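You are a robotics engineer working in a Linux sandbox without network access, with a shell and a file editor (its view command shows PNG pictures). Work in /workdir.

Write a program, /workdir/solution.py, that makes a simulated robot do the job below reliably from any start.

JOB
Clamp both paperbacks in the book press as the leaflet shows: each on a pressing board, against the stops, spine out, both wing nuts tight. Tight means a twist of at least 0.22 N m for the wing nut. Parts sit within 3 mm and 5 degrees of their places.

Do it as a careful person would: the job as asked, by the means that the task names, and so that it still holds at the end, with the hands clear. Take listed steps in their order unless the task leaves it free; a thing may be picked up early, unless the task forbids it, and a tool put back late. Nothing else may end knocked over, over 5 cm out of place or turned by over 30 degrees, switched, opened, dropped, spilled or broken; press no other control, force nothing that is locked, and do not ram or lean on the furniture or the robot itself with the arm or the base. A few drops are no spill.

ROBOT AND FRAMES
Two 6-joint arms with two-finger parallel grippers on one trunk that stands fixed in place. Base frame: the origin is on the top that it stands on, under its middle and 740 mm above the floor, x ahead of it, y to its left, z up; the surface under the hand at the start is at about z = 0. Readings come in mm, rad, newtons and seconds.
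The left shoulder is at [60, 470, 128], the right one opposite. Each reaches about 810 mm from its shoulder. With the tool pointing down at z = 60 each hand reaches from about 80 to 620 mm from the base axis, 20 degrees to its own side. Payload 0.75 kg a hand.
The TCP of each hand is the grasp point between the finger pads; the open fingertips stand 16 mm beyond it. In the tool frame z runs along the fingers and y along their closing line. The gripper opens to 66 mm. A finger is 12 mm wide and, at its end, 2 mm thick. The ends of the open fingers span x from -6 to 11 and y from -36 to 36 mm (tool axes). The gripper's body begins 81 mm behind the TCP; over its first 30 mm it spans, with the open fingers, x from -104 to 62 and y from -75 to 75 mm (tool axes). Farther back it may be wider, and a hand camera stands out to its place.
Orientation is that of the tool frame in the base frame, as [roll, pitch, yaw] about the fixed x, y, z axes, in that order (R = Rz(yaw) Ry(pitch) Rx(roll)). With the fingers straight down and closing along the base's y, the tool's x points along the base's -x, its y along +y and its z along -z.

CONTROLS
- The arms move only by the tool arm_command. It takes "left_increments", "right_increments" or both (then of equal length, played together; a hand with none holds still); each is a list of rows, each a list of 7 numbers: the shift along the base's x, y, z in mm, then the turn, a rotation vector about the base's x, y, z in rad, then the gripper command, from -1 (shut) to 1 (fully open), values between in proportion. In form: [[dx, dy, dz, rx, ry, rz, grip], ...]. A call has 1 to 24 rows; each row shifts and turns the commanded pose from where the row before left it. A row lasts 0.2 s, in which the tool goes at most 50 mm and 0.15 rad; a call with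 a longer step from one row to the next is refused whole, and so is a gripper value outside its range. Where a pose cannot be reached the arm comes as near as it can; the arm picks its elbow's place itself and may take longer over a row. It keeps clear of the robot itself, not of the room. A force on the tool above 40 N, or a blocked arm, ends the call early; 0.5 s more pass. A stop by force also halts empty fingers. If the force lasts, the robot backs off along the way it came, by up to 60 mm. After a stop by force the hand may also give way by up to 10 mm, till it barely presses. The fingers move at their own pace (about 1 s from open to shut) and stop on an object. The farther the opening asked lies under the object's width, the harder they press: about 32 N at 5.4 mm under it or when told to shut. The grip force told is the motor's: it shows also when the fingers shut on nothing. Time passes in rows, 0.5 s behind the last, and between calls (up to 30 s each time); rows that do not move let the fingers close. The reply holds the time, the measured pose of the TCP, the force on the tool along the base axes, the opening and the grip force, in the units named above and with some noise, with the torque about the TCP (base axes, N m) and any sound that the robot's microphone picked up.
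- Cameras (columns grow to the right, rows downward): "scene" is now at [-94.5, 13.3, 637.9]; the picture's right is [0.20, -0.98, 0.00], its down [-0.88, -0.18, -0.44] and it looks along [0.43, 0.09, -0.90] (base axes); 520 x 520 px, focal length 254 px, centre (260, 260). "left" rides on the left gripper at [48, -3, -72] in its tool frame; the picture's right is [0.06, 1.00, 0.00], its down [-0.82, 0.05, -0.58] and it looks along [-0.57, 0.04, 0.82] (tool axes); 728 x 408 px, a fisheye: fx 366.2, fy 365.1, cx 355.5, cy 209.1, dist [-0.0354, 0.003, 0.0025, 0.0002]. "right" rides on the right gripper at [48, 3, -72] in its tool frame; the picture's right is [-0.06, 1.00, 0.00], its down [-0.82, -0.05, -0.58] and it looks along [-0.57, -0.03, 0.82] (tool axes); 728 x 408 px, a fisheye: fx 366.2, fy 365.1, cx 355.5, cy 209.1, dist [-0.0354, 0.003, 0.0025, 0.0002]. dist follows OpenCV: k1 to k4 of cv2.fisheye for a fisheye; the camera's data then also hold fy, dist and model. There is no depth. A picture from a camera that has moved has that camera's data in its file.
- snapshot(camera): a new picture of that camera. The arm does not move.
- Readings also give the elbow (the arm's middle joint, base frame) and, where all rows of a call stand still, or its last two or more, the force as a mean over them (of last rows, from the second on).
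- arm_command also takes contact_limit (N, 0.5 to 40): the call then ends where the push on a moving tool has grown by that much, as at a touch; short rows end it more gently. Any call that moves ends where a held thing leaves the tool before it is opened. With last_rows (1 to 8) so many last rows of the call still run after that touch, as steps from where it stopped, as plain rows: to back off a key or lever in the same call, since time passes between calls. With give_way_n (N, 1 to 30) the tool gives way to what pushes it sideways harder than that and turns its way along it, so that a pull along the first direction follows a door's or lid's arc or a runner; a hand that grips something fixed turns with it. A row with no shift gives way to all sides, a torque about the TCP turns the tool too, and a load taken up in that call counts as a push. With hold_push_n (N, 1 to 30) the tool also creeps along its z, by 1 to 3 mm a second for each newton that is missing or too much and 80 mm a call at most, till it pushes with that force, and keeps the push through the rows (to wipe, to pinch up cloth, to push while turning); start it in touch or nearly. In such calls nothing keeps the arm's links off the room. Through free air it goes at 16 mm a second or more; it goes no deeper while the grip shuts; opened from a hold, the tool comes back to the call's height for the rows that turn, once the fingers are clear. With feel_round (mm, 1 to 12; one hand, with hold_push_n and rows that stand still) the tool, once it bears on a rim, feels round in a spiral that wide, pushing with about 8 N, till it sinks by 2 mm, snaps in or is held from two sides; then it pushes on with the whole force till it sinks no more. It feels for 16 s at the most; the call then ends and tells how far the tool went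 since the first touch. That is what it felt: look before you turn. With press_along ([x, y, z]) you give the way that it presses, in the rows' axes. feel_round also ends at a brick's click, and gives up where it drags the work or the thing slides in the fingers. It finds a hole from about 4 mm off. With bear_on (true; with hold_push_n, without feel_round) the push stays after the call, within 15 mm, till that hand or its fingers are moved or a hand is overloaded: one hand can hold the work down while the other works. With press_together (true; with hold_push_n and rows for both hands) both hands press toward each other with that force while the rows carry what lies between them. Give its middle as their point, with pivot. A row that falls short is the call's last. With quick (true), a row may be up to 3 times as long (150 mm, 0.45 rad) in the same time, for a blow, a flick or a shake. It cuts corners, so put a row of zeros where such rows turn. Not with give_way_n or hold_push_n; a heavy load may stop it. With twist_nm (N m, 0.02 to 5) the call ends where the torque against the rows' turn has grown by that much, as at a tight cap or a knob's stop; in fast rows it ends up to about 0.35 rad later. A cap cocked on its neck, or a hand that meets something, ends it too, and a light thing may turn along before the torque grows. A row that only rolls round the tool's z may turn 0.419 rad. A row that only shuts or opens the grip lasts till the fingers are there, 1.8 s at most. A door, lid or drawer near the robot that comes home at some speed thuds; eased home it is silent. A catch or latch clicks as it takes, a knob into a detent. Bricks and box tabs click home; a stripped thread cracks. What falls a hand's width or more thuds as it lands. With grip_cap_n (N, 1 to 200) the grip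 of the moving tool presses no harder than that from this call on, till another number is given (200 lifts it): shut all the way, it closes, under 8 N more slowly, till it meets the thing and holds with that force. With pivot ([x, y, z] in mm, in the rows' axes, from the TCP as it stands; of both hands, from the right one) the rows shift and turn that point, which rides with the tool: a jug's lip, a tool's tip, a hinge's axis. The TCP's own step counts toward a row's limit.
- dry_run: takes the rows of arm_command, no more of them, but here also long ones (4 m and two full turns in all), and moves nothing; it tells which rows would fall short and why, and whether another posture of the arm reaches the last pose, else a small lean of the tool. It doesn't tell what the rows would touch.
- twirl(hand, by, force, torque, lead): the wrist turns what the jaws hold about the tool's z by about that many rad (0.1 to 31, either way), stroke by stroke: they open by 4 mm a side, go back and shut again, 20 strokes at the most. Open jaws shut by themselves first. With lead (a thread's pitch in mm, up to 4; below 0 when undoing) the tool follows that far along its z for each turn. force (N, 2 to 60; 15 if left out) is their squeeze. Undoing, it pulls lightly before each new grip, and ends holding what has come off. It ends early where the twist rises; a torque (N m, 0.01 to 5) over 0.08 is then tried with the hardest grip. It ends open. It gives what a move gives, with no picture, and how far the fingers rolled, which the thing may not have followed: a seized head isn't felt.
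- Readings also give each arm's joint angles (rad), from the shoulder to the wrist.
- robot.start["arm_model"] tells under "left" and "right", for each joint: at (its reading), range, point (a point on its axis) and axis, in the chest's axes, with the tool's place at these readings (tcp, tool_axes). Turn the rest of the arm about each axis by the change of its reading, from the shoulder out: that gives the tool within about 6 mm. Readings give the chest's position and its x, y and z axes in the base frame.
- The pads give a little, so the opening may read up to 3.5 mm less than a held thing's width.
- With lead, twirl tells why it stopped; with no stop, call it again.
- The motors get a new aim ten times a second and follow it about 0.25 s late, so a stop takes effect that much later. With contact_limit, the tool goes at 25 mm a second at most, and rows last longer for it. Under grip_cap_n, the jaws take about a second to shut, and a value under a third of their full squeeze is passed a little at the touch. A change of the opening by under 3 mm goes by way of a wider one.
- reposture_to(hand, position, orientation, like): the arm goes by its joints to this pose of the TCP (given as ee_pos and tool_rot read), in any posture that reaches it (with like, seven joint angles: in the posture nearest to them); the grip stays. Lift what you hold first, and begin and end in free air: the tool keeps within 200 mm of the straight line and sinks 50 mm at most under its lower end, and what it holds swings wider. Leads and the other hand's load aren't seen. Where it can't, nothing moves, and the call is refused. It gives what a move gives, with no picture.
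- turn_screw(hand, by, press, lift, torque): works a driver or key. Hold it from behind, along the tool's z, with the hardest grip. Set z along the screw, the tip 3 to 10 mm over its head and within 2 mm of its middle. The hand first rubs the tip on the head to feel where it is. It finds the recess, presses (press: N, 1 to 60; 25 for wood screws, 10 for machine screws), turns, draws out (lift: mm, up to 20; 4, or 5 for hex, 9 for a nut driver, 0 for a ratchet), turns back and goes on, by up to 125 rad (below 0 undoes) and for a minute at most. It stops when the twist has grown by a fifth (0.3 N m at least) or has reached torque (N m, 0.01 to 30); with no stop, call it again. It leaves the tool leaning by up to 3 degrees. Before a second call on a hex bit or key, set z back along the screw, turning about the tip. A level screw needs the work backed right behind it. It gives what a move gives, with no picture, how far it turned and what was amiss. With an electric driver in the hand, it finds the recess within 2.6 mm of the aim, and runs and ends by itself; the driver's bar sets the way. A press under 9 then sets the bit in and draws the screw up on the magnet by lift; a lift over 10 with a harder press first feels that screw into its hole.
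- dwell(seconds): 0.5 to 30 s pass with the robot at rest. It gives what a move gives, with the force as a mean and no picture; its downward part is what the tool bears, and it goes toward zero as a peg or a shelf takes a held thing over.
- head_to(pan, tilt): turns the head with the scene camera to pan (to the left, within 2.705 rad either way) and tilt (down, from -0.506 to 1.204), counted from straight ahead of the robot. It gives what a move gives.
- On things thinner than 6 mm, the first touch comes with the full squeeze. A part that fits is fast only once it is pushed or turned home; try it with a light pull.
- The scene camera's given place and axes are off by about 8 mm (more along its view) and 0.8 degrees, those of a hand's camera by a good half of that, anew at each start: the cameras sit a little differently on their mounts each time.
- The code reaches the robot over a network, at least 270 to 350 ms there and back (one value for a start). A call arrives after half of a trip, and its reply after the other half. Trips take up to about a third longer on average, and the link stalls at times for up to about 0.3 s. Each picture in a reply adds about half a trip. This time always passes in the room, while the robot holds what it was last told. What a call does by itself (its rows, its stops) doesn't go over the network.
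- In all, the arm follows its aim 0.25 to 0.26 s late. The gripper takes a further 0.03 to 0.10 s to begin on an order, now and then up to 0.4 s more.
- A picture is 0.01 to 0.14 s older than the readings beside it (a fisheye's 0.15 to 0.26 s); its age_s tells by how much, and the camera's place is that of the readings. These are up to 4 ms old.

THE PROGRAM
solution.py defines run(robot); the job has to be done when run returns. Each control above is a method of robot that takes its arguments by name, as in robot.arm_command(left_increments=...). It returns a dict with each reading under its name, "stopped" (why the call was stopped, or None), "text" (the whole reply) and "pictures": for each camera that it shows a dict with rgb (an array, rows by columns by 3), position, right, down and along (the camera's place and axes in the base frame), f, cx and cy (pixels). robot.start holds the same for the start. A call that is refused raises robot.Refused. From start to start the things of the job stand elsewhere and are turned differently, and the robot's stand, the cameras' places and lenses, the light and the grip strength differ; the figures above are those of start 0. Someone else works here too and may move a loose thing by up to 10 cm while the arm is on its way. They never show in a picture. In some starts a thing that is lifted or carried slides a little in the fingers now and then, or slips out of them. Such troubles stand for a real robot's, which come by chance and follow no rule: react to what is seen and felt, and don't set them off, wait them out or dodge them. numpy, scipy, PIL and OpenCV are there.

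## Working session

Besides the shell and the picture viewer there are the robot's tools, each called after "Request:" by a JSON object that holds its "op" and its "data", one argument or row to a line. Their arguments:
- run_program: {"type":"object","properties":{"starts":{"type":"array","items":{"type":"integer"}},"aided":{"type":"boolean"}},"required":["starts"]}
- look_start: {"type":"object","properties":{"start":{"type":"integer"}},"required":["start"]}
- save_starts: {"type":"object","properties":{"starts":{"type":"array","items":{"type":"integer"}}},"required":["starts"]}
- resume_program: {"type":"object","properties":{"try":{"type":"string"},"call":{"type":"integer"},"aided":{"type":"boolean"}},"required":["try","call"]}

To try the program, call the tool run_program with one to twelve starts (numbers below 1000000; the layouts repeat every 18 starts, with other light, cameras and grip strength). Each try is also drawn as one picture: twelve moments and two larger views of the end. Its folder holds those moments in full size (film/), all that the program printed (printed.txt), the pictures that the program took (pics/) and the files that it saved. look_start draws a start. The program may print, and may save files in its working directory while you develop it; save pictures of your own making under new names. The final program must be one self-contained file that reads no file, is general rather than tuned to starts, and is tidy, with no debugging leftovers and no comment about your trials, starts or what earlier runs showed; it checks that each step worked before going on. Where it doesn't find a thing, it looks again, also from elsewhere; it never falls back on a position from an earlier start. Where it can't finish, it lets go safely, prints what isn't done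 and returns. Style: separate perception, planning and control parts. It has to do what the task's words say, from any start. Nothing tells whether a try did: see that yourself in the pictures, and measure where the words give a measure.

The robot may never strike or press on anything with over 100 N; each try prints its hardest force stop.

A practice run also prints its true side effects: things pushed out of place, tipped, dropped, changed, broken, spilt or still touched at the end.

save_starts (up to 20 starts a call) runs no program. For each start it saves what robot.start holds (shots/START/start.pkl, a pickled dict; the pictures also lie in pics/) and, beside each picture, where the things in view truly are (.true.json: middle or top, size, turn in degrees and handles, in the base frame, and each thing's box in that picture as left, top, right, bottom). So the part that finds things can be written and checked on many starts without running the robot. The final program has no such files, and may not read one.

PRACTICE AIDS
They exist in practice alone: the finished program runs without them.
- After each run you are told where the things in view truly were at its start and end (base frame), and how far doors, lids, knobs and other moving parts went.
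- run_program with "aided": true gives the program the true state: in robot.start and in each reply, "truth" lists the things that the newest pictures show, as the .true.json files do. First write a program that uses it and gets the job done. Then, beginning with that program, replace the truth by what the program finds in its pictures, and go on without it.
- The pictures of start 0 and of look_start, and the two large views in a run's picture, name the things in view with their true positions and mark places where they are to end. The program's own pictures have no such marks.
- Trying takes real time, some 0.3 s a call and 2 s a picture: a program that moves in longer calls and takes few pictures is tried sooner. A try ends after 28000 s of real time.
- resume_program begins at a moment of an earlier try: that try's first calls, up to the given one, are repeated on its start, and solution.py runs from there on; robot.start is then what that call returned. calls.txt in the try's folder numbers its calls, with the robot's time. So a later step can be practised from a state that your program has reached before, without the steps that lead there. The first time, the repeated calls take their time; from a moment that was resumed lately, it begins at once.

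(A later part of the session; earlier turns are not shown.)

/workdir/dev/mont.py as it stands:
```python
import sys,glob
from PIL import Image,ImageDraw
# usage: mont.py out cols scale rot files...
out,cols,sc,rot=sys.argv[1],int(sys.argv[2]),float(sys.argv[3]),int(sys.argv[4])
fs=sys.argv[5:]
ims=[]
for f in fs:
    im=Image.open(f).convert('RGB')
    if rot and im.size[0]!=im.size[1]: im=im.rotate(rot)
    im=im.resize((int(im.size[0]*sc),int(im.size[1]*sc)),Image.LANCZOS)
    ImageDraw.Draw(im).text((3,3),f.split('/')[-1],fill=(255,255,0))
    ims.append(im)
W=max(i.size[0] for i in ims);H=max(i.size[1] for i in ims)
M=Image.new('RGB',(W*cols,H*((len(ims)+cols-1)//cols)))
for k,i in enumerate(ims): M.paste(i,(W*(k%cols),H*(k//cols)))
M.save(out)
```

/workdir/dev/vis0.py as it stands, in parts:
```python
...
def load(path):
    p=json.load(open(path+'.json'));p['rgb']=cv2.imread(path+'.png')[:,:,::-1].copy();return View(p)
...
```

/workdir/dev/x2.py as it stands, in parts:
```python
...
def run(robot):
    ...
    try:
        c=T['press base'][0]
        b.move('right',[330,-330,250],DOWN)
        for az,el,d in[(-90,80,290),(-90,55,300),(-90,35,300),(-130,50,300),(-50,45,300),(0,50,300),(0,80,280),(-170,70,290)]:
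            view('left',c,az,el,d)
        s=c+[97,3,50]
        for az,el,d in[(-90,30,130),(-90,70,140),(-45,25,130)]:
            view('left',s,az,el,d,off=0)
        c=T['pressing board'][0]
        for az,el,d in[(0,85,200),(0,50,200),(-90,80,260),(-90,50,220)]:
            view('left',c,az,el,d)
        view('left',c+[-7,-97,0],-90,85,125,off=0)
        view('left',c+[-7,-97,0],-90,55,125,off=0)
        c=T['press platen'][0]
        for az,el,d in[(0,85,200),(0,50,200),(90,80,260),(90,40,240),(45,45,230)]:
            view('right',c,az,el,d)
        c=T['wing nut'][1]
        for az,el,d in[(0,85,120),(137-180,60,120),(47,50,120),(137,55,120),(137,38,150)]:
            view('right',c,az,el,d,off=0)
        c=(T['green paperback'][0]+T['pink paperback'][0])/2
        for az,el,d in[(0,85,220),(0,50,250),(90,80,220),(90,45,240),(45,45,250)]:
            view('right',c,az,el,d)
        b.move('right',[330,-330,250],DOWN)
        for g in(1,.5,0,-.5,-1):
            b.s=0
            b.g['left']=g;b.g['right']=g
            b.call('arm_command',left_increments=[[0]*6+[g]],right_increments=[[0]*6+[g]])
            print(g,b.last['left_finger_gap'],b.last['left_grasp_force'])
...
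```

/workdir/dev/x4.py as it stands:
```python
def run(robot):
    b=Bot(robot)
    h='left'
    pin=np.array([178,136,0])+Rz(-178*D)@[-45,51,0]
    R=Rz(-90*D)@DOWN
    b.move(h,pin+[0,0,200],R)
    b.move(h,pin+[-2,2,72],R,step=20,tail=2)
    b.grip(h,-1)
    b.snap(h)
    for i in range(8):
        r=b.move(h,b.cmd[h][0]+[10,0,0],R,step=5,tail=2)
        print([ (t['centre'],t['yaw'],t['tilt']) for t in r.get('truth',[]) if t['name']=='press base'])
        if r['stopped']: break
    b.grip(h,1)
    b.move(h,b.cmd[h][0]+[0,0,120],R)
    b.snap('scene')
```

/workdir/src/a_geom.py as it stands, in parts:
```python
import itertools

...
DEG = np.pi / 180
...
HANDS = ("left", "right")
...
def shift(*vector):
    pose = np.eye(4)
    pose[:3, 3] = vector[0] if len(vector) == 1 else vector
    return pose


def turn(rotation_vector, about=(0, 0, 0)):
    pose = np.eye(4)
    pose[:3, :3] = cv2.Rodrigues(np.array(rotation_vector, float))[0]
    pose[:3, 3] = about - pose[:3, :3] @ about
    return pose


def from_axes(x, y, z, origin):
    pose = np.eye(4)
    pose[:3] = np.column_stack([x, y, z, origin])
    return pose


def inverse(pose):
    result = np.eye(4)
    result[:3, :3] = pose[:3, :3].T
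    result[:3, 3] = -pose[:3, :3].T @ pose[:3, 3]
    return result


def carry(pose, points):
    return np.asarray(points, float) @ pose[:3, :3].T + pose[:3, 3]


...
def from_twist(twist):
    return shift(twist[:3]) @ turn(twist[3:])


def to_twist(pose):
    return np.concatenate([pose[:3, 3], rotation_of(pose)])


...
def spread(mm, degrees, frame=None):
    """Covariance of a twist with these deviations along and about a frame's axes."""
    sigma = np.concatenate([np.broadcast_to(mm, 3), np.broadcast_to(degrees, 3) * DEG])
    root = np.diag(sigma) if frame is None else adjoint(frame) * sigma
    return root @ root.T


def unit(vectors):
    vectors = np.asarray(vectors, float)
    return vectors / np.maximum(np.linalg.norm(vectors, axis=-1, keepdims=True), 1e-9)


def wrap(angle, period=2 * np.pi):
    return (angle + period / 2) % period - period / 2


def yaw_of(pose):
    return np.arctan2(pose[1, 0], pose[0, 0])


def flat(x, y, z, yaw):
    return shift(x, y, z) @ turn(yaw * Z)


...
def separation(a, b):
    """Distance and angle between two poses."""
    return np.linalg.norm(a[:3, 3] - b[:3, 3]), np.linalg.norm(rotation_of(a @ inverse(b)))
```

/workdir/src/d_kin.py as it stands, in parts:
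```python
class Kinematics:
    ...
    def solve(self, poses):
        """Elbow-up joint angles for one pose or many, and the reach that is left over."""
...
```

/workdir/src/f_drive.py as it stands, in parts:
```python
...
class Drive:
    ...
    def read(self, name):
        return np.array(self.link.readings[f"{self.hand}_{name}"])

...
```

```bash
cd /workdir; cat > dev/k7.py <<'E'
import pickle,numpy as np
np.set_printoptions(suppress=True,precision=0,linewidth=200)
for j in range(6):
  print('joint',j)
  for s in (0,3):
    L=[l for l in pickle.load(open(f'runs/007_start{s}/log.pkl','rb')) if l[0]=='left']
    print(' aim',' '.join('%4.0f'%np.clip((l[5]-l[4])[j]*1000,-99,99) for l in L[1:]))
    print(' dq ',' '.join('%4.0f'%np.clip((l[3]-l[1])[j]*1000,-99,99) for l in L[1:]))
    print(' lag',' '.join('%4.0f'%((l[5]-l[3])[j]*1000) for l in L[1:]));print()
E
python dev/k7.py
```

```text
joint 0
 aim   99  -22    0    0    7   -7   30   -7    9   -8   11   -9   99  -17    0    0    0    0    9   -8    7  -11   10    0
 dq    99  -16    0   -1    3    0   25   -4    4   -7    8   -5   99  -12   -2    0    0    0    7   -3    5   -9    4    0
 lag    9    3    3    4    8    1    6    2    7    6    9    5   -1   -6   -4   -4   -4   -4   -2   -7   -4   -7   -1   -1

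 aim   99  -24    0    0    0    0   32    3   -8   -4    7    1   99  -13    0    0    0    0    9   -8    9   -9    7    1
 dq    99  -18    0    0    0    0   23    5    0   -5    0    5   99   -7   -2    0    0    0    7   -5    4   -4    0    2
 lag   12    6    6    6    6    6   14   12    4    5   12    9    2   -4   -2   -2   -2   -2    0   -3    1   -3    4    3

joint 1
 aim   99   13    4  -33   -7   -4   -9   -2    0   24    4    2   99    2  -25   -2   -2   -2   27    5    3  -32  -10   -5
 dq    99    9    5   -4   -3   -7   -7   -2    0   -2    2    0   99    5    0    0    0   -2    0    2    5    0   -5   -7
 lag   13   17   16  -13  -17  -14  -16  -16  -16   10   12   14   16   13  -12  -14  -16  -15   12   15   14  -19  -24  -22

 aim   99    4    4  -32   -8    0  -11   -4   -1   27    5    1   99    4  -25   -1   -1   -1   27    6  -28  -15    0   22
 dq    99    0    4   -2   -9   -1   -6   -3   -4    0    4    0   99    7    0    0    0   -2    0   12    0  -15   -2    0
 lag   12   16   16  -15  -14  -13  -18  -19  -16   11   12   13   17   14  -10  -11  -12  -11   16   10  -18  -18  -16    7

joint 2
 aim  -99  -18   -4   24  -15   24   10    0  -15    0    0    0  -99  -13   19    1    0  -19  -22  -10   18    7    0  -18
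 dq   -99  -14   -5   11  -11   14   11    1   -7    0    0    0  -99  -18    4    1    6  -13  -12  -14    2    7    4   -4
 lag    5    0    1   13    9   18   17   16    9    9    9    9   -4    1   15   15    9    3   -7   -2   14   14   10   -4

 aim  -99  -14  -11   28    0    0   14    2    0  -19   -1   18  -99   -7   16  -24   20    4  -43  -10   29    1  -19   15
 dq   -99   -3  -16   14    0    2   10    2    0   -4   -5   11  -99   -9   12  -16    2    4  -19  -25   19    6   -6    0
 lag    6   -5   -0   14   14   12   16   17   17    1    5   12   -9   -7   -2  -10    8    9  -15    1   11    6   -6    9

joint 3
 aim  -21   14    5   -7    0    0    0    5    0   -8    8   -7    7    9    3   -7    8    2   -8    8   -8    7   -7    0
 dq   -28    4    7   -2    0    0   -2    2    3   -6    5   -4   -7    6    5   -5    1    5   -6    6   -5    4   -2   -2
 lag  -12   -2   -4   -9   -9   -9   -7   -4   -7   -9   -6   -9    5    8    6    4   11    8    6    8    5    8    3    5

 aim  -21   17    2    2    0  -10    8  -10    7    2   -8    0    8    5    3    3   -8    8   -7    8   -7    8   -7    7
 dq   -33   10    0    2    5   -8    8   -7    0    5   -3   -3   -2    2    0    6   -6    5   -5    5   -5    5   -4    5
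 lag   -9   -2   -0   -0   -5   -7   -7  -10   -3   -6  -11   -8    2    5    8    5    3    6    4    7    5    8    5    6

joint 4
 aim  -99   22    6    0   -9   -2   -1   -1   -1   12  -12   10   32    4  -14   11    0    0   19   10  -13   13  -12   11
 dq   -99    7    7    2    0   -4    0    0    0    6   -4    0   28    9   -9    2    0    5    9   14   -4    7   -5   -2
 lag  -16   -1   -2   -4  -13  -11  -11  -12  -13   -7  -15   -5   -1   -6  -12   -2   -2   -7    3   -1  -10   -4  -11    1

 aim  -99   25    7  -13   -2   14  -19   11    0    4    3  -13   46  -10   13    0  -14   14   22    1  -15   18    0  -11
 dq   -99    9   12   -2   -7   12  -12    2    1    0    7  -10   38   -5    2    5  -10    7   21    7  -11    9    5   -2
 lag  -15    1   -4  -15   -9   -7  -14   -5   -6   -2   -6   -9   -1   -6    5   -0   -4    3    5   -1   -5    4   -1  -10

joint 5
 aim   99  -26   18  -17   16  -18   39    3  -14   16  -14    0   99  -27   15  -16   15  -18   25  -19   18  -19   19  -15
 dq    99  -20   12   -9   10   -8   24    5   -7    6   -2   -4   99  -18    4   -7    9  -14   20  -13   12  -14   10   -3
 lag    7    1    8   -1    5   -6    9    7    0   10   -2    2   -2  -11    0   -9   -3   -7   -2   -7   -1   -7    2  -10

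 aim   99  -32   20  -21   18  -19   46    0  -14   -4   13    1   99  -19    0    0    5    0    5  -13   22  -20   16  -16
 dq    99  -28   17  -15   13  -15   33    3    0   -5    0    4   99   -7   -3   -4    5    0    6  -11   16  -12    8   -8
 lag    8    4    7    1    6    2   15   12   -2   -1   12   10    3   -9   -6   -2   -2   -2   -3   -6    0   -8    1   -7
```

```bash
cd /workdir; python dev/mont.py pics/m.png 3 0.62 180 runs/004_start0/pics/{139,143,148,152,157,160,164,169,090}_right.png
```

```text
(no output)
```

View /workdir/pics/m.png

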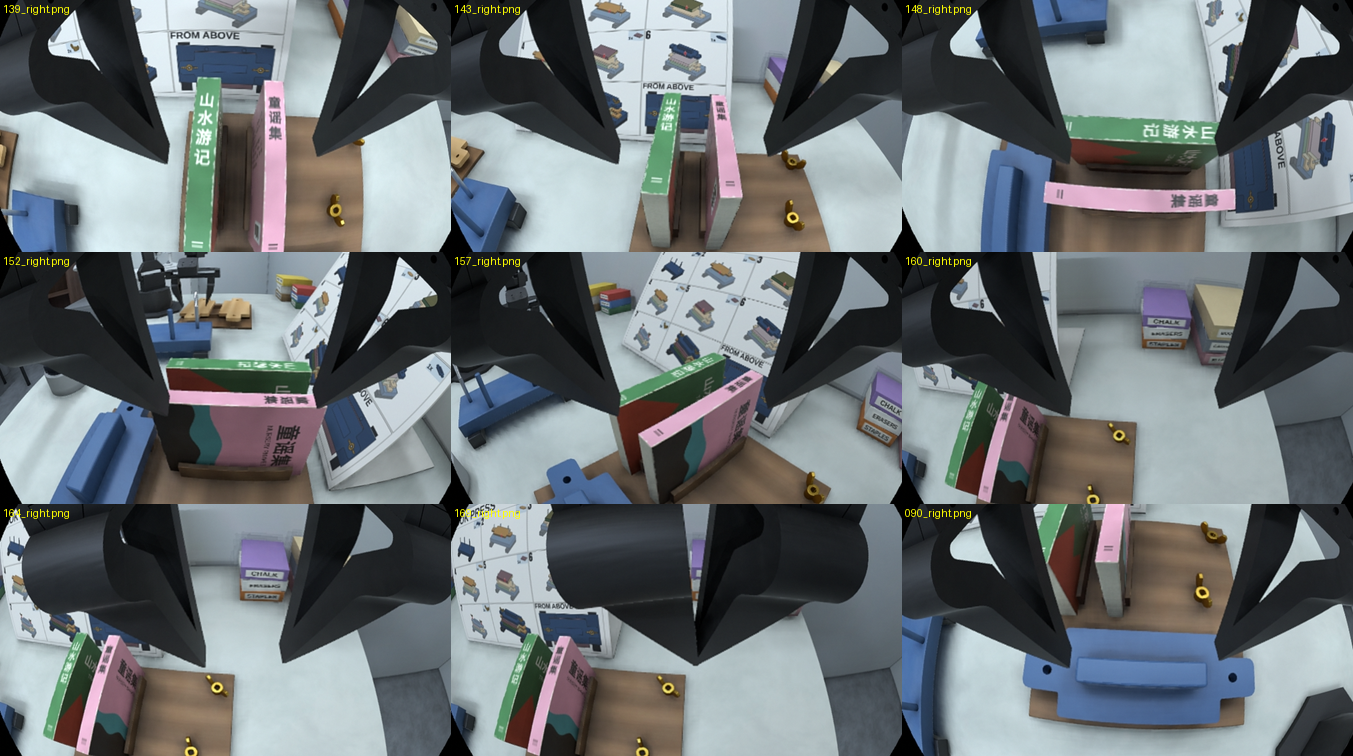

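```bash
cd /workdir; cat > src/b_parts.py <<'E'
# ============================================================================
# The things of the job and the robot's hand, each in its own frame
# ============================================================================

class Shape:
    """Edge samples to match with pictures, and boxes that stand for the solid.

    A row of edges holds a point, the tangent, the normals of the two faces, whether
    the edge shows only as an outline, and whether it borders the shape's colour.
    """

    def __init__(self, colour=None, step=5.0):
        self.colour, self.step = colour, step
        self.edges, self.boxes = np.zeros((0, 14)), np.zeros((0, 2, 3))

    def line(self, a, b, one, other, smooth=False, tinted=True):
        a, b = np.array(a, float), np.array(b, float)
        count = max(1, round(np.linalg.norm(b - a) / self.step))
        points = a + np.outer((np.arange(count) + 0.5) / count, b - a)
        rest = np.tile([*unit(b - a), *one, *other, smooth, tinted], (count, 1))
        self.edges = np.vstack([self.edges, np.hstack([points, rest])])

    def prism(self, outline, low, high, frame=np.eye(4), tinted=True, foot=True):
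        up = frame[:3, 2]
        bottom, top = (carry(frame, [(x, y, z) for x, y in outline]) for z in (low, high))
        sides = np.cross(unit(top - np.roll(top, 1, axis=0)), up)
        for i in range(len(outline)):
            self.line(top[i - 1], top[i], up, sides[i], tinted=tinted)
            if foot:
                self.line(bottom[i - 1], bottom[i], -up, sides[i], tinted=tinted)
            corner = np.cross(sides[i - 1], sides[i]) @ up
            if corner > 0:
                self.line(bottom[i - 1], top[i - 1], sides[i - 1], sides[i], corner < 0.55, tinted)

    def solid(self, one, other):
        self.boxes = np.vstack([self.boxes, [np.sort([one, other], axis=0)]])

    def block(self, one, other, **options):
        (x0, y0, z0), (x1, y1, z1) = np.sort([one, other], axis=0)
        self.prism([(x0, y0), (x1, y0), (x1, y1), (x0, y1)], z0, z1, **options)
        self.solid(one, other)

    def rod(self, x, y, radius, low, high, **options):
        self.prism(circle(x, y, radius), low, high, **options)
        for a, b in ((0.92, 0.38), (0.38, 0.92), (0.7, 0.7)):
            self.solid((x - a * radius, y - b * radius, low), (x + a * radius, y + b * radius, high))

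    def hole(self, x, y, radius, height, facing=Z):
        rim = circle(x, y, radius)
        for i in range(len(rim)):
            self.line((*rim[i - 1], height), (*rim[i], height), facing, facing, tinted=False)

    @functools.cached_property
    def hull(self):
        """Points along the edges of the boxes."""
        points = []
        for low, high in self.boxes:
            ticks = [np.linspace(a, b, int((b - a) / 14) + 2) for a, b in zip(low, high)]
            grid = np.array(list(itertools.product(*ticks)))
            points.append(grid[(np.isclose(grid, low) | np.isclose(grid, high)).sum(1) >= 2])
        return np.vstack(points)

    @functools.cached_property
    def bounds(self):
        return np.array([self.boxes[:, 0].min(0), self.boxes[:, 1].max(0)])


def circle(x, y, radius, count=20):
    angles = np.arange(count) * 2 * np.pi / count
    return np.column_stack([x + radius * 1.008 * np.cos(angles), y + radius * 1.008 * np.sin(angles)])


def rounded(corners, radii):
    """The outline through right-angled corners, each rounded off."""
    corners, outline = np.array(corners, float), []
    for i, (corner, radius) in enumerate(zip(corners, radii)):
        back, ahead = unit(corners[i - 1] - corner), unit(corners[(i + 1) % len(corners)] - corner)
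        outline += [corner + radius * (back * (1 - np.sin(t)) + ahead * (1 - np.cos(t)))
                    for t in np.linspace(0, np.pi / 2, 4)]
    return outline


STUD_X, STUD_TOP, STOP_Y, BED = 90.0, 129.0, 47.0, 46.0
BOARD_THICK, PLATEN_THICK, BOOK_LENGTH, BOOK_WIDTH = 9.0, 16.0, 148.0, 105.0
BOOK_THICK = {"green": 20.0, "pink": 17.0}
NUT_SPAN, NUT_HIGH = 43.0, 24.0
FINGERTIP = 16.0


def press_shape():
    """The origin is on the table between the studs; y points to the stops."""
    shape = Shape("blue")
    shape.block((-119.7, -43.4, 22), (119.7, 61.8, BED))
    for side in (-1, 1):
        shape.block((side * 85.6, -70, 0), (side * 114.4, 70, 22), tinted=False)
        shape.rod(side * STUD_X, 0, 3.9, BED, STUD_TOP, tinted=False, foot=False)
        shape.rod(side * 45, STOP_Y + 5, 4.8, BED, 107.5, foot=False)
    return shape


def eared_shape(colour, thickness):
    """A plate with an ear at each end and a hole in each ear; the origin is under its middle."""
    shape = Shape(colour)
    half = [(76, -44), (76, -20), (116, -20), (116, 20), (76, 20), (76, 44)]
    shape.prism(rounded(half + [(-x, -y) for x, y in half], (4, 3, 8, 8, 3, 4) * 2), 0, thickness)
    shape.solid((-75, -43, 0), (75, 43, thickness))
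    shape.solid((-114, -19, 0), (114, 19, thickness))
    for side in (-1, 1):
        shape.hole(side * STUD_X, 0, 4.7, thickness)
        shape.hole(side * STUD_X, 0, 4.7, 0, -Z)
    return shape


def platen_shape():
    shape = eared_shape("blue", PLATEN_THICK)
    shape.block((-54.5, -9.7, PLATEN_THICK), (54.5, 9.7, 42), foot=False, tinted=False)
    return shape


def book_shape(colour):
    """The origin is in the middle; the spine faces -y and the front cover +z."""
    shape = Shape(colour)
    half = np.array([BOOK_LENGTH, BOOK_WIDTH, BOOK_THICK[colour]]) / 2
    shape.block(-half, half)
    return shape


def nut_shape():
    """The origin is under the hub; the wings stand along x."""
    shape = Shape("brass", 1.8)
    shape.rod(0, 0, 7.95, 0, 11.6)
    shape.hole(0, 0, 4.25, 11.6)
    shape.hole(0, 0, 4.25, 0, -Z)
    wing = [(7.8, 2.9), (16.1, 6.0), (21.5, 14.3), (21.5, 21.2), (18.3, 24), (13.3, 24), (7.8, 11.7)]
    for side in (-1, 1):
        shape.prism(wing, -2, 2, from_axes(side * X, Z, -side * Y, 0 * Z))
        shape.solid((side * 12.5, -2, 13), (side * 21, 2, 22))
        shape.solid((side * 7, -2, 6), (side * 16, 2, 13))
    return shape


def finger_corners(gap, side):
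    """Corners of a finger in the tool frame: pad, back, knuckle, window."""
    corners = np.array([(7.29, 0.53, 16.0), (-2.61, 0.53, 16.0), (-24.26, 6.29, -46.2), (7.29, 2.91, 16.0),
                        (15.72, 21.12, -26.2), (17.6, 25.4, -37.2), (25, 26.4, -45.2),
                        (9.15, 6.88, -44.4), (7.76, 6.88, -39.2), (19.14, 6.88, -54.7)])
    return (corners + gap / 2 * Y) * (1, side, 1)


def fingers_shape(gap):
    """The edges of the fingers that the hand's own camera sees."""
    shape = Shape(None, 2.0)
    for side in (-1, 1):
        corners = finger_corners(gap, side)
        for a, b in ((0, 1), (1, 2), (0, 3), (3, 4), (4, 5), (7, 8), (7, 9)):
            facing = unit(np.array([48, 0, -72]) - corners[a])
            shape.line(corners[a], corners[b], facing, facing)
    return shape


E
cat > src/c_vision.py <<'E'
# ============================================================================
# Perception: matching shapes with pictures
# ============================================================================

# Middle and spread of log(red / green), log(blue / green) and log(brightness), against the table's
COLOURS = {
    "blue": ((-0.38, 0.42, -0.8), (0.17, 0.17, 0.9)),
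    "green": ((-0.45, -0.40, -0.6), (0.25, 0.22, 1.0)),
    "pink": ((0.36, 0.20, -0.3), (0.15, 0.13, 1.0)),
    "board": ((0.26, -0.42, -0.1), (0.12, 0.13, 0.5)),
    "tray": ((0.30, -0.25, -0.9), (0.14, 0.12, 0.5)),
    "brass": ((0.30, -1.35, -0.7), (0.35, 0.55, 1.4)),
}


def log_colours(rgb):
    red, green, blue = np.moveaxis(np.log(cv2.GaussianBlur(np.float32(rgb), (0, 0), 0.6) + 4), 2, 0)
    return np.dstack([red - green, blue - green, green])


def table_colour(rgb):
    """The commonest bright and nearly grey colour."""
    colours = log_colours(rgb)[::3, ::3].reshape(-1, 3)
    colours = colours[np.abs(colours[:, :2]).max(1) < 0.25]
    return np.median(colours[colours[:, 2] >= np.percentile(colours[:, 2], 75)], axis=0)


class Picture:
    """A camera picture with its lens."""

    def __init__(self, data, white):
        self.data, self.image = data, np.float32(data["rgb"])
        self.colours = log_colours(data["rgb"]) - white
        self.focal = np.array([data["f"], data.get("fy", data["f"])])
        self.centre = np.array([data["cx"], data["cy"]])
        rows, columns = np.indices(self.image.shape[:2])
        self.clear = np.float32(np.hypot(columns - self.centre[0], rows - self.centre[1]) < 375)
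        self.clear[:4] = self.clear[-4:] = self.clear[:, :4] = self.clear[:, -4:] = 0
        self.memory = {}

    @property
    def given_pose(self):
        u, _, vt = np.linalg.svd(np.column_stack([self.data[axis] for axis in ("right", "down", "along")]))
        return from_axes(*(u @ vt).T, self.data["position"])

    def stretch(self, angle):
        return np.polyval([*self.data["dist"][::-1], 1], angle ** 2)

    def project(self, points):
        if "dist" in self.data:
            off = np.hypot(points[..., 0], points[..., 1]) + 1e-9
            angle = np.minimum(np.arctan2(off, points[..., 2]), 1.7)
            scale = angle * self.stretch(angle) / off
        else:
            scale = 1 / np.maximum(points[..., 2], 1)
        return points[..., :2] * scale[..., None] * self.focal + self.centre

    def ray(self, pixel):
        plane = (pixel - self.centre) / self.focal
        off = np.linalg.norm(plane)
        angle = np.arctan(off)
        for _ in range(8 if "dist" in self.data else 0):
            angle = off / self.stretch(angle)
        return np.append(np.sin(angle) * unit(plane), np.cos(angle))

    @staticmethod
    def sample(image, pixels):
        grid = np.float32(pixels).reshape(len(pixels), -1, 2)
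        if not grid.size:
            return np.zeros(pixels.shape[:-1] + image.shape[2:])
        return cv2.remap(image, grid, None, cv2.INTER_LINEAR).reshape(pixels.shape[:-1] + image.shape[2:])

    def cover(self, points):
        """Leaves out what lies behind the convex body with these corners."""
        pairs = np.array(list(itertools.combinations(points, 2)))
        between = np.linspace(pairs[:, 0], pairs[:, 1], 5).reshape(-1, 3)
        outline = cv2.convexHull(np.int32(np.round(self.project(between))))
        cv2.fillConvexPoly(self.clear, outline, 0)
        cv2.polylines(self.clear, [outline], True, 0, 9)

    def tint(self, colour):
        """How well each pixel has this colour, from 0 to 1."""
        if colour not in self.memory:
            middle, width = COLOURS[colour]
            distance = (((self.colours - middle) / width) ** 2).sum(2)
            self.memory[colour] = np.float32(1 / (1 + (distance / 1.6) ** 3))
        return self.memory[colour]

    def slopes(self, colour, blur):
        """The colour's gradient at a scale, 1 on a clean border, and whether the pixel counts."""
        if (colour, blur) not in self.memory:
            weight, smooth = (cv2.GaussianBlur(layer, (0, 0), blur) for layer in (self.clear, self.tint(colour) * self.clear))
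            down, across = np.gradient(smooth / np.maximum(weight, 0.02))
            layers = np.dstack([2.5 * blur * across, 2.5 * blur * down, np.ones_like(down)])
            self.memory[colour, blur] = np.float32(layers * self.clear[..., None])
        return self.memory[colour, blur]


def screened(points, eye, boxes, slack):
    """Which points lie behind one of the boxes, as seen from the eye."""
    way = eye - points
    way = np.where(np.abs(way) < 1e-9, 1e-9, way)[:, None]
    a, b = (boxes[:, 0] + slack - points[:, None]) / way, (boxes[:, 1] - slack - points[:, None]) / way
    enter, leave = np.minimum(a, b).max(2), np.maximum(a, b).min(2)
    return ((enter < leave) & (leave > 0) & (enter < 1)).any(1)


class Sighting:
    """The edges that a shape shows at a pose in the camera's frame, and how they move with it."""

    def __init__(self, picture, shape, pose, screens=(), outline_only=False):
        self.picture, self.shape, self.pose = picture, shape, pose
        eye, edges = inverse(pose)[:3, 3], shape.edges
        view = unit(eye - edges[:, :3])
        one, other = (edges[:, 6:9] * view).sum(1), (edges[:, 9:12] * view).sum(1)
        outline = one * other < 0
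        keep = np.where(edges[:, 12] > 0, outline, np.maximum(one, other) > 0.05)
        outline &= edges[:, 13] > 0
        keep &= outline | (not outline_only)
        keep[keep] = ~screened(edges[keep, :3], eye, shape.boxes, 0.4)
        for screen, place in screens:
            there = inverse(place)
            keep[keep] = ~screened(carry(there @ pose, edges[keep, :3]), there[:3, 3], screen.boxes, 0.2)
        edges, self.outline = edges[keep], outline[keep]
        nudges = [shift(0, 0, 0)] + [from_twist(step) for step in np.diag([1e-2] * 3 + [1e-4] * 3)]
        self.pixels, *moved = picture.project(np.array([carry(pose @ nudge, edges[:, :3]) for nudge in nudges]))
        self.motion = np.stack(moved - self.pixels, axis=2) / ([1e-2] * 3 + [1e-4] * 3)
        self.along = unit((self.motion[..., :3] * edges[:, None, 3:6]).sum(2))
        outward = (self.motion[..., :3] * (edges[:, None, 6:9] + edges[:, None, 9:12])).sum(2)
        self.normals = self.along[:, ::-1] * (1, -1)
        self.normals *= np.where((self.normals * outward).sum(1) < 0, -1, 1)[:, None]
        self.rates = (self.motion * self.normals[..., None]).sum(1)
        self.clear = picture.sample(picture.clear, self.pixels) > 0.9

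    def contrast(self, twists, blur):
        """For each twist, the evidence that the colour ends at the outline."""
        chosen = np.flatnonzero(self.outline)[::self.outline.sum() // 110 + 1]
        moves = (np.float32(twists) @ np.float32(self.motion[chosen].reshape(-1, 6).T)).reshape(len(twists), -1, 2)
        slopes = self.picture.sample(self.picture.slopes(self.shape.colour, blur), moves + np.float32(self.pixels[chosen]))
        weights = np.column_stack([-self.normals[chosen], np.full(len(chosen), -0.1)])
        return slopes.reshape(len(twists), -1) @ np.float32(weights.ravel()) / max(len(chosen), 1)

    def offsets(self, reach):
        """For each edge sample, how far off the likeliest edge lies in the picture, and its strength."""
        places = np.arange(-2 * reach - 1, 2 * reach + 1.1, 0.5)
        lines = self.pixels[:, None] + places[:, None] * self.normals[:, None]
        profile = sum(self.picture.sample(self.picture.image, lines + side * self.along[:, None]) for side in (-1.5, 0, 1.5)) / 3
        steep = np.linalg.norm(profile[:, 2:] - profile[:, :-2], axis=2)
        before, here, after, places = steep[:, :-2], steep[:, 1:-1], steep[:, 2:], places[2:-2]
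        peaks = (here >= before) & (here > after) & (self.picture.sample(self.picture.clear, lines[:, 2:-2]) > 0.9)
        merit = peaks * here / (here + 25) * np.exp(-0.5 * (places / reach) ** 2)
        best = np.arange(len(merit)), merit.argmax(1)
        bend = np.minimum(before[best] - 2 * here[best] + after[best], -1e-6)
        offsets = places[best[1]] + 0.5 * np.clip(0.5 * (before[best] - after[best]) / bend, -1, 1)
        return offsets, np.clip((here[best] - 3) / 12, 0, 1) * (merit[best] > 0) * self.clear


def search(picture, shape, pose, covariance, screens=(), count=2400):
    """The pose within the covariance whose outline follows the shape's colour best."""
    generator = np.random.default_rng(0)
    sighting = Sighting(picture, shape, pose, screens, True)
    if len(sighting.pixels) < 6:
        return -1.0, pose
    root = np.linalg.cholesky(covariance)
    span = np.sqrt(((sighting.rates @ root) ** 2).sum(1).mean())
    size = np.sqrt(np.abs(np.linalg.det(np.cov(sighting.pixels.T)))) ** 0.5
    best, scale = np.zeros((1, 6)), 1.0
    while True:
        blur = 2 ** int(np.log2(np.clip(min(span * scale, size) / 2.5, 1, 16)))
        draws = best[generator.integers(len(best), size=count)] + scale * generator.normal(size=(count, 6))
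        draws = np.vstack([best, draws])
        merit = sighting.contrast(draws @ root.T, blur) - 0.003 * (draws ** 2).sum(1)
        best = draws[np.argsort(-merit)[:max(4, count // 100)]]
        if span * scale < 2.5:
            return merit.max(), pose @ from_twist(root @ best[0])
        scale /= 2


class Fit:
    """A shape's pose refined on the picture's edges, with what the picture says about it."""

    def __init__(self, picture, shape, pose, expected, covariance, screens=(), reaches=(4, 3, 2, 2, 1.5, 1.5, 1.2)):
        stiffness = np.linalg.inv(covariance)
        for reach in reaches:
            sighting = Sighting(picture, shape, pose, screens)
            offsets, strength = sighting.offsets(reach)
            pull, step = stiffness @ to_twist(inverse(pose) @ expected), np.zeros(6)
            strength = strength * 2.5 * min(1, 80 / max(strength.sum(), 1))
            for _ in range(4):
                misses = offsets - sighting.rates @ step
                weights = strength / (1 + (2 * misses / reach) ** 2) ** 2
                self.information = sighting.rates.T @ (sighting.rates * weights[:, None])
                step = np.linalg.solve(self.information + stiffness, sighting.rates.T @ (weights * offsets) + pull)
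            pose = pose @ from_twist(step)
        self.pose, self.gradient = pose, sighting.rates.T @ (weights * (offsets - sighting.rates @ step))
        self.count = int(sighting.clear.sum())
        self.share = ((np.abs(misses) < 1) & (strength > 0.2 * strength.max(initial=1e-6))).sum() / max(self.count, 1)
        self.contrast = 0.0
        border = sighting.outline & sighting.clear
        if shape.colour and border.any():
            inside, outside = (picture.sample(picture.tint(shape.colour), sighting.pixels[border] + side * sighting.normals[border])
                               for side in (-1.8, 1.8))
            self.contrast = float((inside - outside).mean())


def match(picture, shape, expected, covariance, screens=()):
    """Finds a shape about its expected pose in the camera's frame."""
    _, pose = search(picture, shape, expected, covariance, screens)
    _, pose = search(picture, shape, pose, covariance / 16, screens, 800)
    return Fit(picture, shape, pose, expected, covariance, screens)


E
sed -i 's/^import itertools/import functools\nimport itertools/' src/a_geom.py
cat > dev/v1.py <<'E'
import pickle,json,time,sys,glob
for f in('a_geom','b_parts','c_vision','d_kin'): exec(open(f'/workdir/src/{f}.py').read())
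np.set_printoptions(suppress=True,precision=2,linewidth=170)
def loadp(path,white=None):
    p=json.load(open(path+'.json'));p['rgb']=cv2.imread(path+'.png')[:,:,::-1].copy();return Picture(p,table_colour(p['rgb']) if white is None else white)
def sheet(ims,cols,name='/workdir/pics/m.png'):
    while len(ims)%cols: ims.append(0*ims[0])
    cv2.imwrite(name,np.vstack([np.hstack(ims[i:i+cols]) for i in range(0,len(ims),cols)]))
def draw(pic,items,sc=1.,text=''):
    im=cv2.resize(pic.data['rgb'][:,:,::-1],None,fx=sc,fy=sc,interpolation=cv2.INTER_CUBIC)
    for shape,T in items:
        s=Sighting(pic,shape,T)
        for x in s.pixels[s.clear]: cv2.circle(im,tuple((((x+.5)*sc-.5)*8).round().astype(int)),5,(0,0,255),-1,cv2.LINE_AA,3)
    im=im[::-1,::-1].copy() if 'dist' in pic.data else im
    cv2.putText(im,text,(3,12),0,.4,(0,255,255));return im
STAND=turn(-np.pi/2*X)
SH={'press base':press_shape(),'pressing board':eared_shape('board',9),'press platen':platen_shape(),'green paperback':book_shape('green'),'pink paperback':book_shape('pink'),'wing nut':nut_shape()}
def truepose(t):
    x,y,z=t['centre'];n=t['name'];a=t['yaw']*DEG
    if 'paperback' in n: return flat(x,y,z-.5,a+np.pi/2)@STAND
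    T=flat(x,y,z,a)
    if n=='wing nut' and t['tilt']>30: T=T@turn(t['tilt']*DEG*X)
    return T@shift(0,0,-t['size'][2]/2)
E
cat > dev/v2.py <<'E'
exec(open('/workdir/dev/v1.py').read())
C={}
for s in range(18):
    pic=loadp(f'shots/{s}/pics/000_scene');print(s,table_colour(pic.data['rgb']),[table_colour(loadp(f'shots/{s}/pics/000_{h}').data['rgb']) for h in HANDS])
for f in sorted(glob.glob('runs/004_start0/pics/*right.png')): print(f[-13:],table_colour(loadp(f[:-4]).data['rgb']))
E
python dev/v2.py
```

```text
0 [-0.08  0.01  5.12] [array([-0.06,  0.01,  5.19], dtype=float32), array([-0.08,  0.02,  5.38], dtype=float32)]
1 [-0.04 -0.02  5.14] [array([-0.01, -0.01,  4.97], dtype=float32), array([-0.07,  0.01,  5.23], dtype=float32)]
2 [-0.02 -0.05  5.  ] [array([ 0.01, -0.07,  5.24], dtype=float32), array([-0.04, -0.02,  5.15], dtype=float32)]
3 [-0.04  0.    4.98] [array([-0.01,  0.  ,  5.15], dtype=float32), array([-0.03,  0.01,  5.19], dtype=float32)]
4 [-0.18  0.07  5.31] [array([-0.05,  0.01,  5.33], dtype=float32), array([-0.12,  0.03,  5.44], dtype=float32)]
5 [-0.09 -0.02  5.28] [array([-0.04, -0.01,  5.41], dtype=float32), array([-0.06, -0.02,  5.39], dtype=float32)]
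6 [-0.06 -0.01  5.01] [array([-0.08, -0.02,  5.21], dtype=float32), array([-0.07, -0.04,  5.34], dtype=float32)]
7 [-0.04 -0.05  5.19] [array([ 0.03, -0.09,  5.39], dtype=float32), array([-0.  , -0.07,  5.18], dtype=float32)]
8 [-0.03 -0.01  5.11] [array([-0.02, -0.  ,  5.26], dtype=float32), array([ 0.01, -0.02,  5.34], dtype=float32)]
9 [-0.04 -0.01  5.17] [array([-0.05, -0.03,  5.27], dtype=float32), array([-0.05, -0.01,  5.2 ], dtype=float32)]
10 [-0.05 -0.03  5.01] [array([-0.09, -0.  ,  5.22], dtype=float32), array([-0.08, -0.01,  5.17], dtype=float32)]
11 [-0.05 -0.05  5.18] [array([ 0.07, -0.09,  5.13], dtype=float32), array([-0.07, -0.04,  5.33], dtype=float32)]
12 [-0.03 -0.03  5.04] [array([-0.04, -0.02,  5.2 ], dtype=float32), array([ 0.01, -0.05,  5.3 ], dtype=float32)]
13 [-0.07 -0.01  5.14] [array([-0.1 ,  0.05,  5.29], dtype=float32), array([-0.08,  0.  ,  5.29], dtype=float32)]
14 [-0.09 -0.    5.07] [array([-0.03,  0.01,  5.2 ], dtype=float32), array([-0.08,  0.01,  5.24], dtype=float32)]
15 [-0.03 -0.03  5.32] [array([-0.03,  0.  ,  5.46], dtype=float32), array([-0.06, -0.03,  5.37], dtype=float32)]
16 [-0.08 -0.01  5.19] [array([-0.04,  0.01,  5.17], dtype=float32), array([-0.08, -0.02,  4.97], dtype=float32)]
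17 [-0.07  0.01  5.05] [array([-0.01, -0.01,  5.2 ], dtype=float32), array([-0.04, -0.03,  5.29], dtype=float32)]
000_right.png [-0.08  0.02  5.38]
090_right.png [-0.08  0.02  5.35]
095_right.png [-0.08  0.02  5.3 ]
100_right.png [-0.08  0.02  5.41]
105_right.png [-0.08  0.02  5.42]
110_right.png [-0.08  0.02  5.42]
115_right.png [-0.08  0.02  5.25]
119_right.png [-0.08  0.01  5.32]
124_right.png [-0.08  0.01  5.2 ]
129_right.png [-0.08  0.02  5.3 ]
134_right.png [-0.08  0.02  5.16]
139_right.png [-0.08  0.02  5.45]
143_right.png [-0.08  0.02  5.42]
148_right.png [-0.08  0.02  5.38]
152_right.png [-0.08  0.02  5.38]
157_right.png [-0.07  0.02  5.31]
160_right.png [-0.08  0.02  5.23]
162_right.png [-0.08  0.02  5.42]
164_right.png [-0.08  0.02  5.37]
167_right.png [-0.08  0.02  5.34]
169_right.png [-0.08  0.02  5.3 ]
```

```bash
cd /workdir; cat > dev/v3.py <<'E'
exec(open('/workdir/dev/v1.py').read())
def rect(pic,C,T,w,h,sc):
    g=np.stack(np.meshgrid(np.arange(-w,w,1/sc),np.arange(h,-h,-1/sc),[0]),-1)[:,:,0]
    u=pic.project(carry(inverse(C)@T,g));im=cv2.remap(pic.data['rgb'][:,:,::-1].copy(),np.float32(u),None,cv2.INTER_CUBIC)
    for x in range(-200,201,50):
        cv2.line(im,(int((x+w)*sc),0),(int((x+w)*sc),6),(0,0,255));cv2.line(im,(0,int((h-x)*sc)),(6,int((h-x)*sc)),(0,0,255))
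    return im
# right camera of start 0, corrected through the platen
ims=[]
pl=flat(201,-199,22,-93*DEG);ho=flat(289,-204,0,-93*DEG)
for k in(90,95,100,110):
    pic=loadp('runs/004_start0/pics/%03d_right'%k);E=inverse(pic.given_pose)@pl
    t=time.time();f=match(pic,SH['press platen'],E,spread(10,3));print(k,f.count,f.share,f.contrast,time.time()-t)
    ims.append(rect(pic,pl@inverse(f.pose),ho@shift(0,0,22),150,160,1.1))
for s in(2,9,11,12):
    pic=loadp(f'shots/{s}/pics/000_scene');T=[t for t in json.load(open(f'shots/{s}/pics/000_scene.true.json'))['things'] if 'holder' in t['name']][0]
    ims.append(rect(pic,pic.given_pose,truepose(T)@shift(0,0,15),150,160,1.1))
sheet(ims,4)
ims=[]
for s in(0,2):
    pic=loadp(f'runs/007_start{s}/pics/'+[f for f in sorted(glob.glob(f'runs/007_start{s}/pics/*scene.png'))][-1].split('/')[-1][:-4]);T=[t for t in json.load(open(f'shots/{s}/pics/000_scene.true.json'))['things'] if 'leaflet' in t['name']][0]
    ims.append(rect(pic,pic.given_pose,truepose(T)@shift(0,-96,0)@turn(63*DEG*X)@shift(0,148,0),240,180,1.375))
cv2.imwrite('pics/m.png',np.vstack([cv2.imread('pics/m.png'),np.hstack(ims)]))
E
python dev/v3.py
```

```text
90 248 0.8951612903225806 0.24181212484836578 0.11453771591186523
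95 293 0.8532423208191127 0.28329113125801086 0.08350348472595215
100 196 0.9540816326530612 0.26339462399482727 0.08010530471801758
110 273 0.8608058608058609 0.3024110794067383 0.08100509643554688
```

View /workdir/pics/m.png

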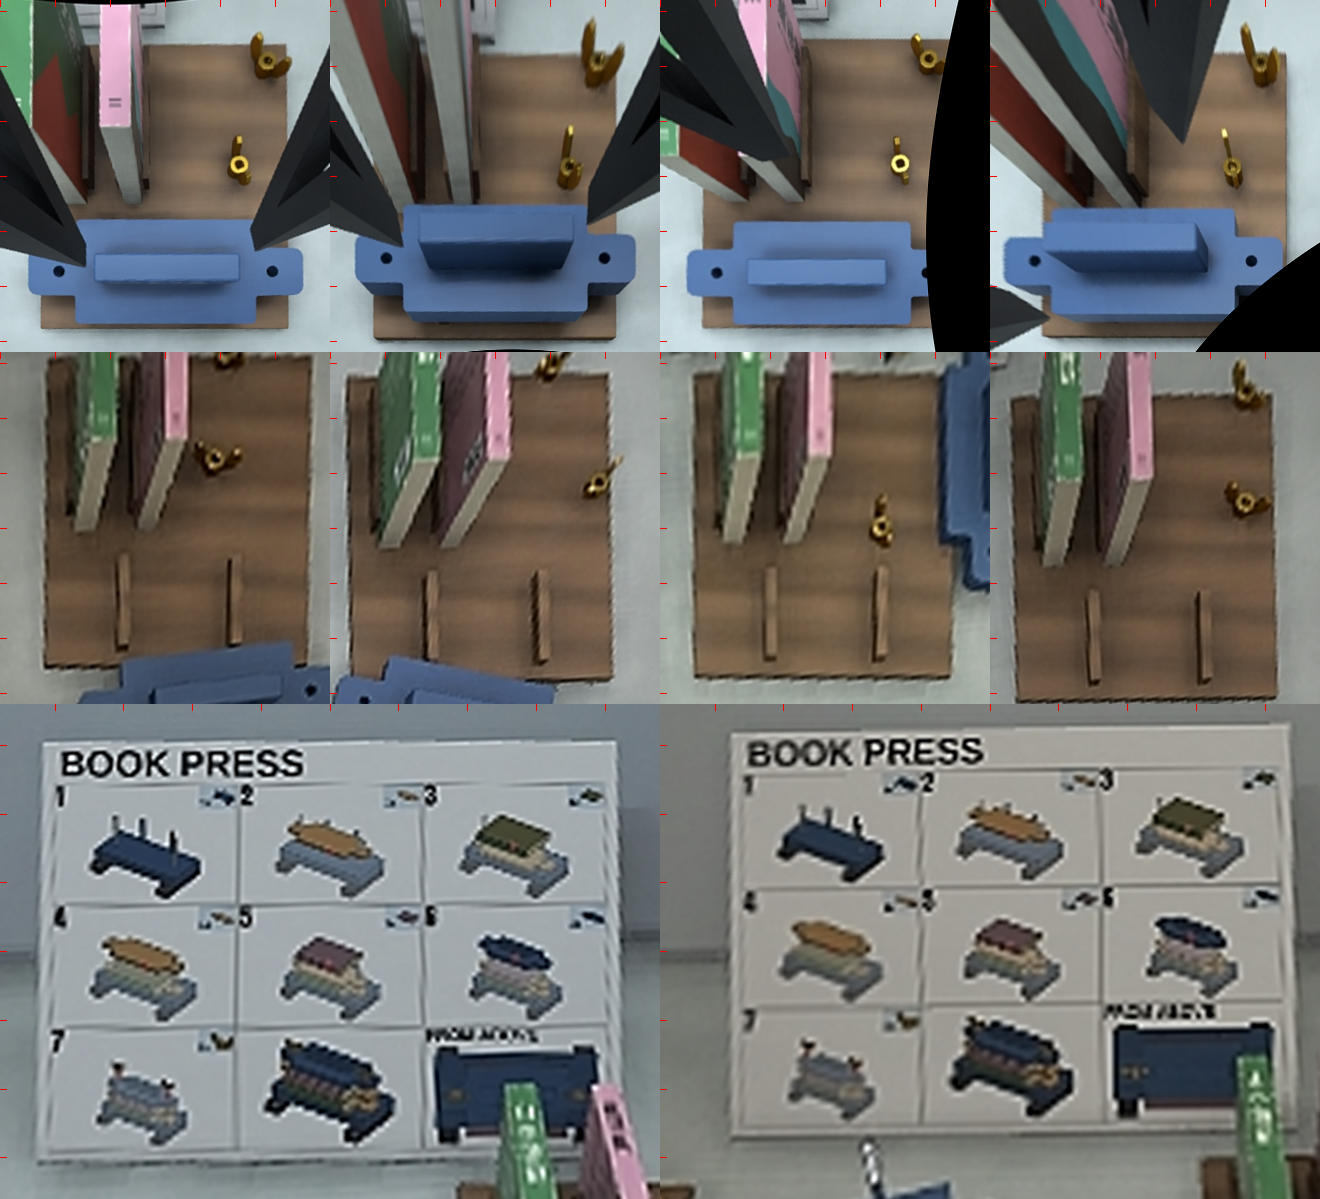

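```bash
cd /workdir; python - <<'E'
s=open('src/b_parts.py').read()
s=s.replace('''def finger_corners(''','''def leaflet_shape():
    """A sheet that leans back on its stand, known by its nine drawings; it faces -y."""
    shape = Shape("ink", 12.0)
    sheet = shift(0, -96, 0) @ turn(63 * DEG * X)
    for x, y in itertools.product((-135, 0, 135), (42, 126, 210)):
        shape.prism(circle(0, 0, 1, 12) * ((62, 40) if (x, y) == (135, 42) else (38, 26)) + (x, y), -1, 0, sheet, foot=False)
    shape.edges[:, 9:12] -= 20 * sheet[:3, 2]
    for low in range(0, 265, 38):
        shape.solid((-210, low / 2 - 96, low), (210, 96, low + 38))
    return shape


def finger_corners(''')
open('src/b_parts.py','w').write(s)
s=open('src/c_vision.py').read()
s=s.replace('''    "tray": ((0.30, -0.25, -0.9), (0.14, 0.12, 0.5)),\n''','''    "table": ((0.0, 0.0, -0.1), (0.07, 0.07, 0.35)),\n''')
s=s.replace('''        if colour not in self.memory:
''','''        if colour == "ink" and colour not in self.memory:
            darkness = cv2.morphologyEx(np.float32(self.colours[..., 2]), cv2.MORPH_BLACKHAT, np.ones((21, 21)))
            self.memory[colour] = np.clip(darkness / 0.4, 0, 1) * (self.colours[..., 2] + darkness > -0.35)
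        if colour not in self.memory:
''')
s+='''def blobs(picture, camera, shape, height, most):
    """Places at a height over the table where the picture has much of a shape's colour."""
    size = np.sort(np.ptp(shape.bounds, axis=0))[1] * picture.focal[0] / (camera[2, 3] * 1.3)
    density = cv2.GaussianBlur(picture.tint(shape.colour) * picture.clear, (0, 0), max(1.5, size / 3))
    window = np.ones((2 * int(size / 2) + 5,) * 2)
    peaks = np.argwhere((density == cv2.dilate(density, window)) & (density > 0.06))
    places = []
    for row, column in peaks[np.argsort(-density[tuple(peaks.T)])]:
        ray = camera[:3, :3] @ picture.ray(np.array([column, row]))
        place = camera[:3, 3] + ray * (height - camera[2, 3]) / min(ray[2], -1e-3)
        if 40 < place[0] < 760 and abs(place[1]) < 680:
            places.append(place)
    return places[:most]


def discover(picture, camera, shape, rests, screens=(), most=8):
    """Fits of a shape that lies anywhere in view in one of these resting poses, the best first."""
    middle, trials = shape.bounds.mean(0), []
    size = np.linalg.norm(np.ptp(shape.bounds, axis=0))
    for rest in rests:
        centre = carry(rest, middle)
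        doubt = spread((size / 10, size / 10, 4), (1, 1, 7), inverse(rest) @ shift(centre))
        for place, yaw in itertools.product(blobs(picture, camera, shape, centre[2], most), np.arange(0, 360, 20) * DEG):
            pose = inverse(camera) @ shift(place) @ turn(yaw * Z) @ shift(-centre) @ rest
            trials.append((*search(picture, shape, pose, doubt, screens, 250), doubt))
    fits, tried = [], []
    for _, pose, doubt in sorted(trials, key=lambda trial: -trial[0]):
        gaps = [separation(pose, other) for other in tried]
        if len(tried) < 12 and all(distance > size / 8 or angle > 0.5 for distance, angle in gaps):
            tried.append(pose)
            fits.append(match(picture, shape, pose, doubt / 2, screens))
    return sorted(fits, key=lambda fit: -fit.merit)


'''
s=s.replace('''            self.contrast = float((inside - outside).mean())
''','''            self.contrast = float((inside - outside).mean())
        self.merit = self.share * self.contrast
''')
open('src/c_vision.py','w').write(s)
E
cat > dev/v4.py <<'E'
exec(open('/workdir/dev/v1.py').read())
SH['book press leaflet']=leaflet_shape()
RESTS={'press base':[shift(0,0,0)],'pressing board':[shift(0,0,20)],'press platen':[shift(0,0,14)],'green paperback':[shift(0,0,59)@STAND],'pink paperback':[shift(0,0,59)@STAND],'wing nut':[shift(0,0,5)],'book press leaflet':[shift(0,0,0)]}
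ims=[];ST={}
for s in range(4):
    pic=loadp(sorted(glob.glob(f'runs/007_start{s}/pics/*scene.png'))[-1][:-4]);C=pic.given_pose
    TR=json.load(open(f'shots/{s}/pics/000_scene.true.json'))['things'];items=[]
    for n in SH:
        t=time.time();F=discover(pic,C,SH[n],RESTS[n]);out=''
        for f in F[:4]:
            T=C@f.pose;c=carry(T,SH[n].bounds.mean(0));tt=min([t_ for t_ in TR if t_['name']==n],key=lambda t_:np.linalg.norm(c-t_['centre']))
            out+=' | %.2f %.2f d%.0f y%.0f'%(f.share,f.contrast,np.linalg.norm(c-tt['centre']),wrap(yaw_of(T)-yaw_of(truepose(tt)))/DEG)
        print(s,n[:14].ljust(14),'%.1fs'%(time.time()-t),out);items+=[(SH[n],f.pose) for f in F[:1]]
    ims.append(draw(pic,items,1.3))
sheet(ims,2)
E
python dev/v4.py
```

```text
0 press base     1.1s  | 0.96 0.40 d9 y0 | 0.64 0.26 d18 y-179 | 0.43 0.15 d37 y42 | 0.35 0.15 d50 y-56
0 pressing board 0.8s  | 0.91 0.78 d10 y0 | 0.92 0.76 d10 y0 | 0.87 0.80 d11 y-1 | 0.92 0.75 d9 y179
0 press platen   0.7s  | 0.95 0.31 d10 y-180 | 0.96 0.31 d9 y0 | 0.31 0.19 d314 y-55 | 0.62 0.09 d358 y-12
0 green paperbac 0.4s  | 0.95 0.34 d6 y-0 | 0.95 0.34 d6 y180 | 0.78 0.17 d21 y-163 | 0.75 0.16 d21 y16
0 pink paperback 0.6s  | 0.98 0.36 d8 y0 | 0.98 0.36 d7 y-179 | 0.56 0.15 d40 y37 | 0.55 0.14 d35 y-147
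0 wing nut       0.7s  | 0.93 0.46 d9 y-173 | 0.92 0.46 d10 y5 | 0.94 0.43 d8 y-3 | 0.54 0.24 d1004 y131Traceback (most recent call last):
  File "/workdir/dev/v4.py", line 9, in <module>
    t=time.time();F=discover(pic,C,SH[n],RESTS[n]);out=''
                    ~~~~~~~~^^^^^^^^^^^^^^^^^^^^^^
  File "<string>", line 241, in discover
  File "<string>", line 164, in search
  File "<string>", line 136, in __init__
  File "<string>", line 68, in sample
ValueError: cannot reshape array of size 0 into shape (0,newaxis,2)
```

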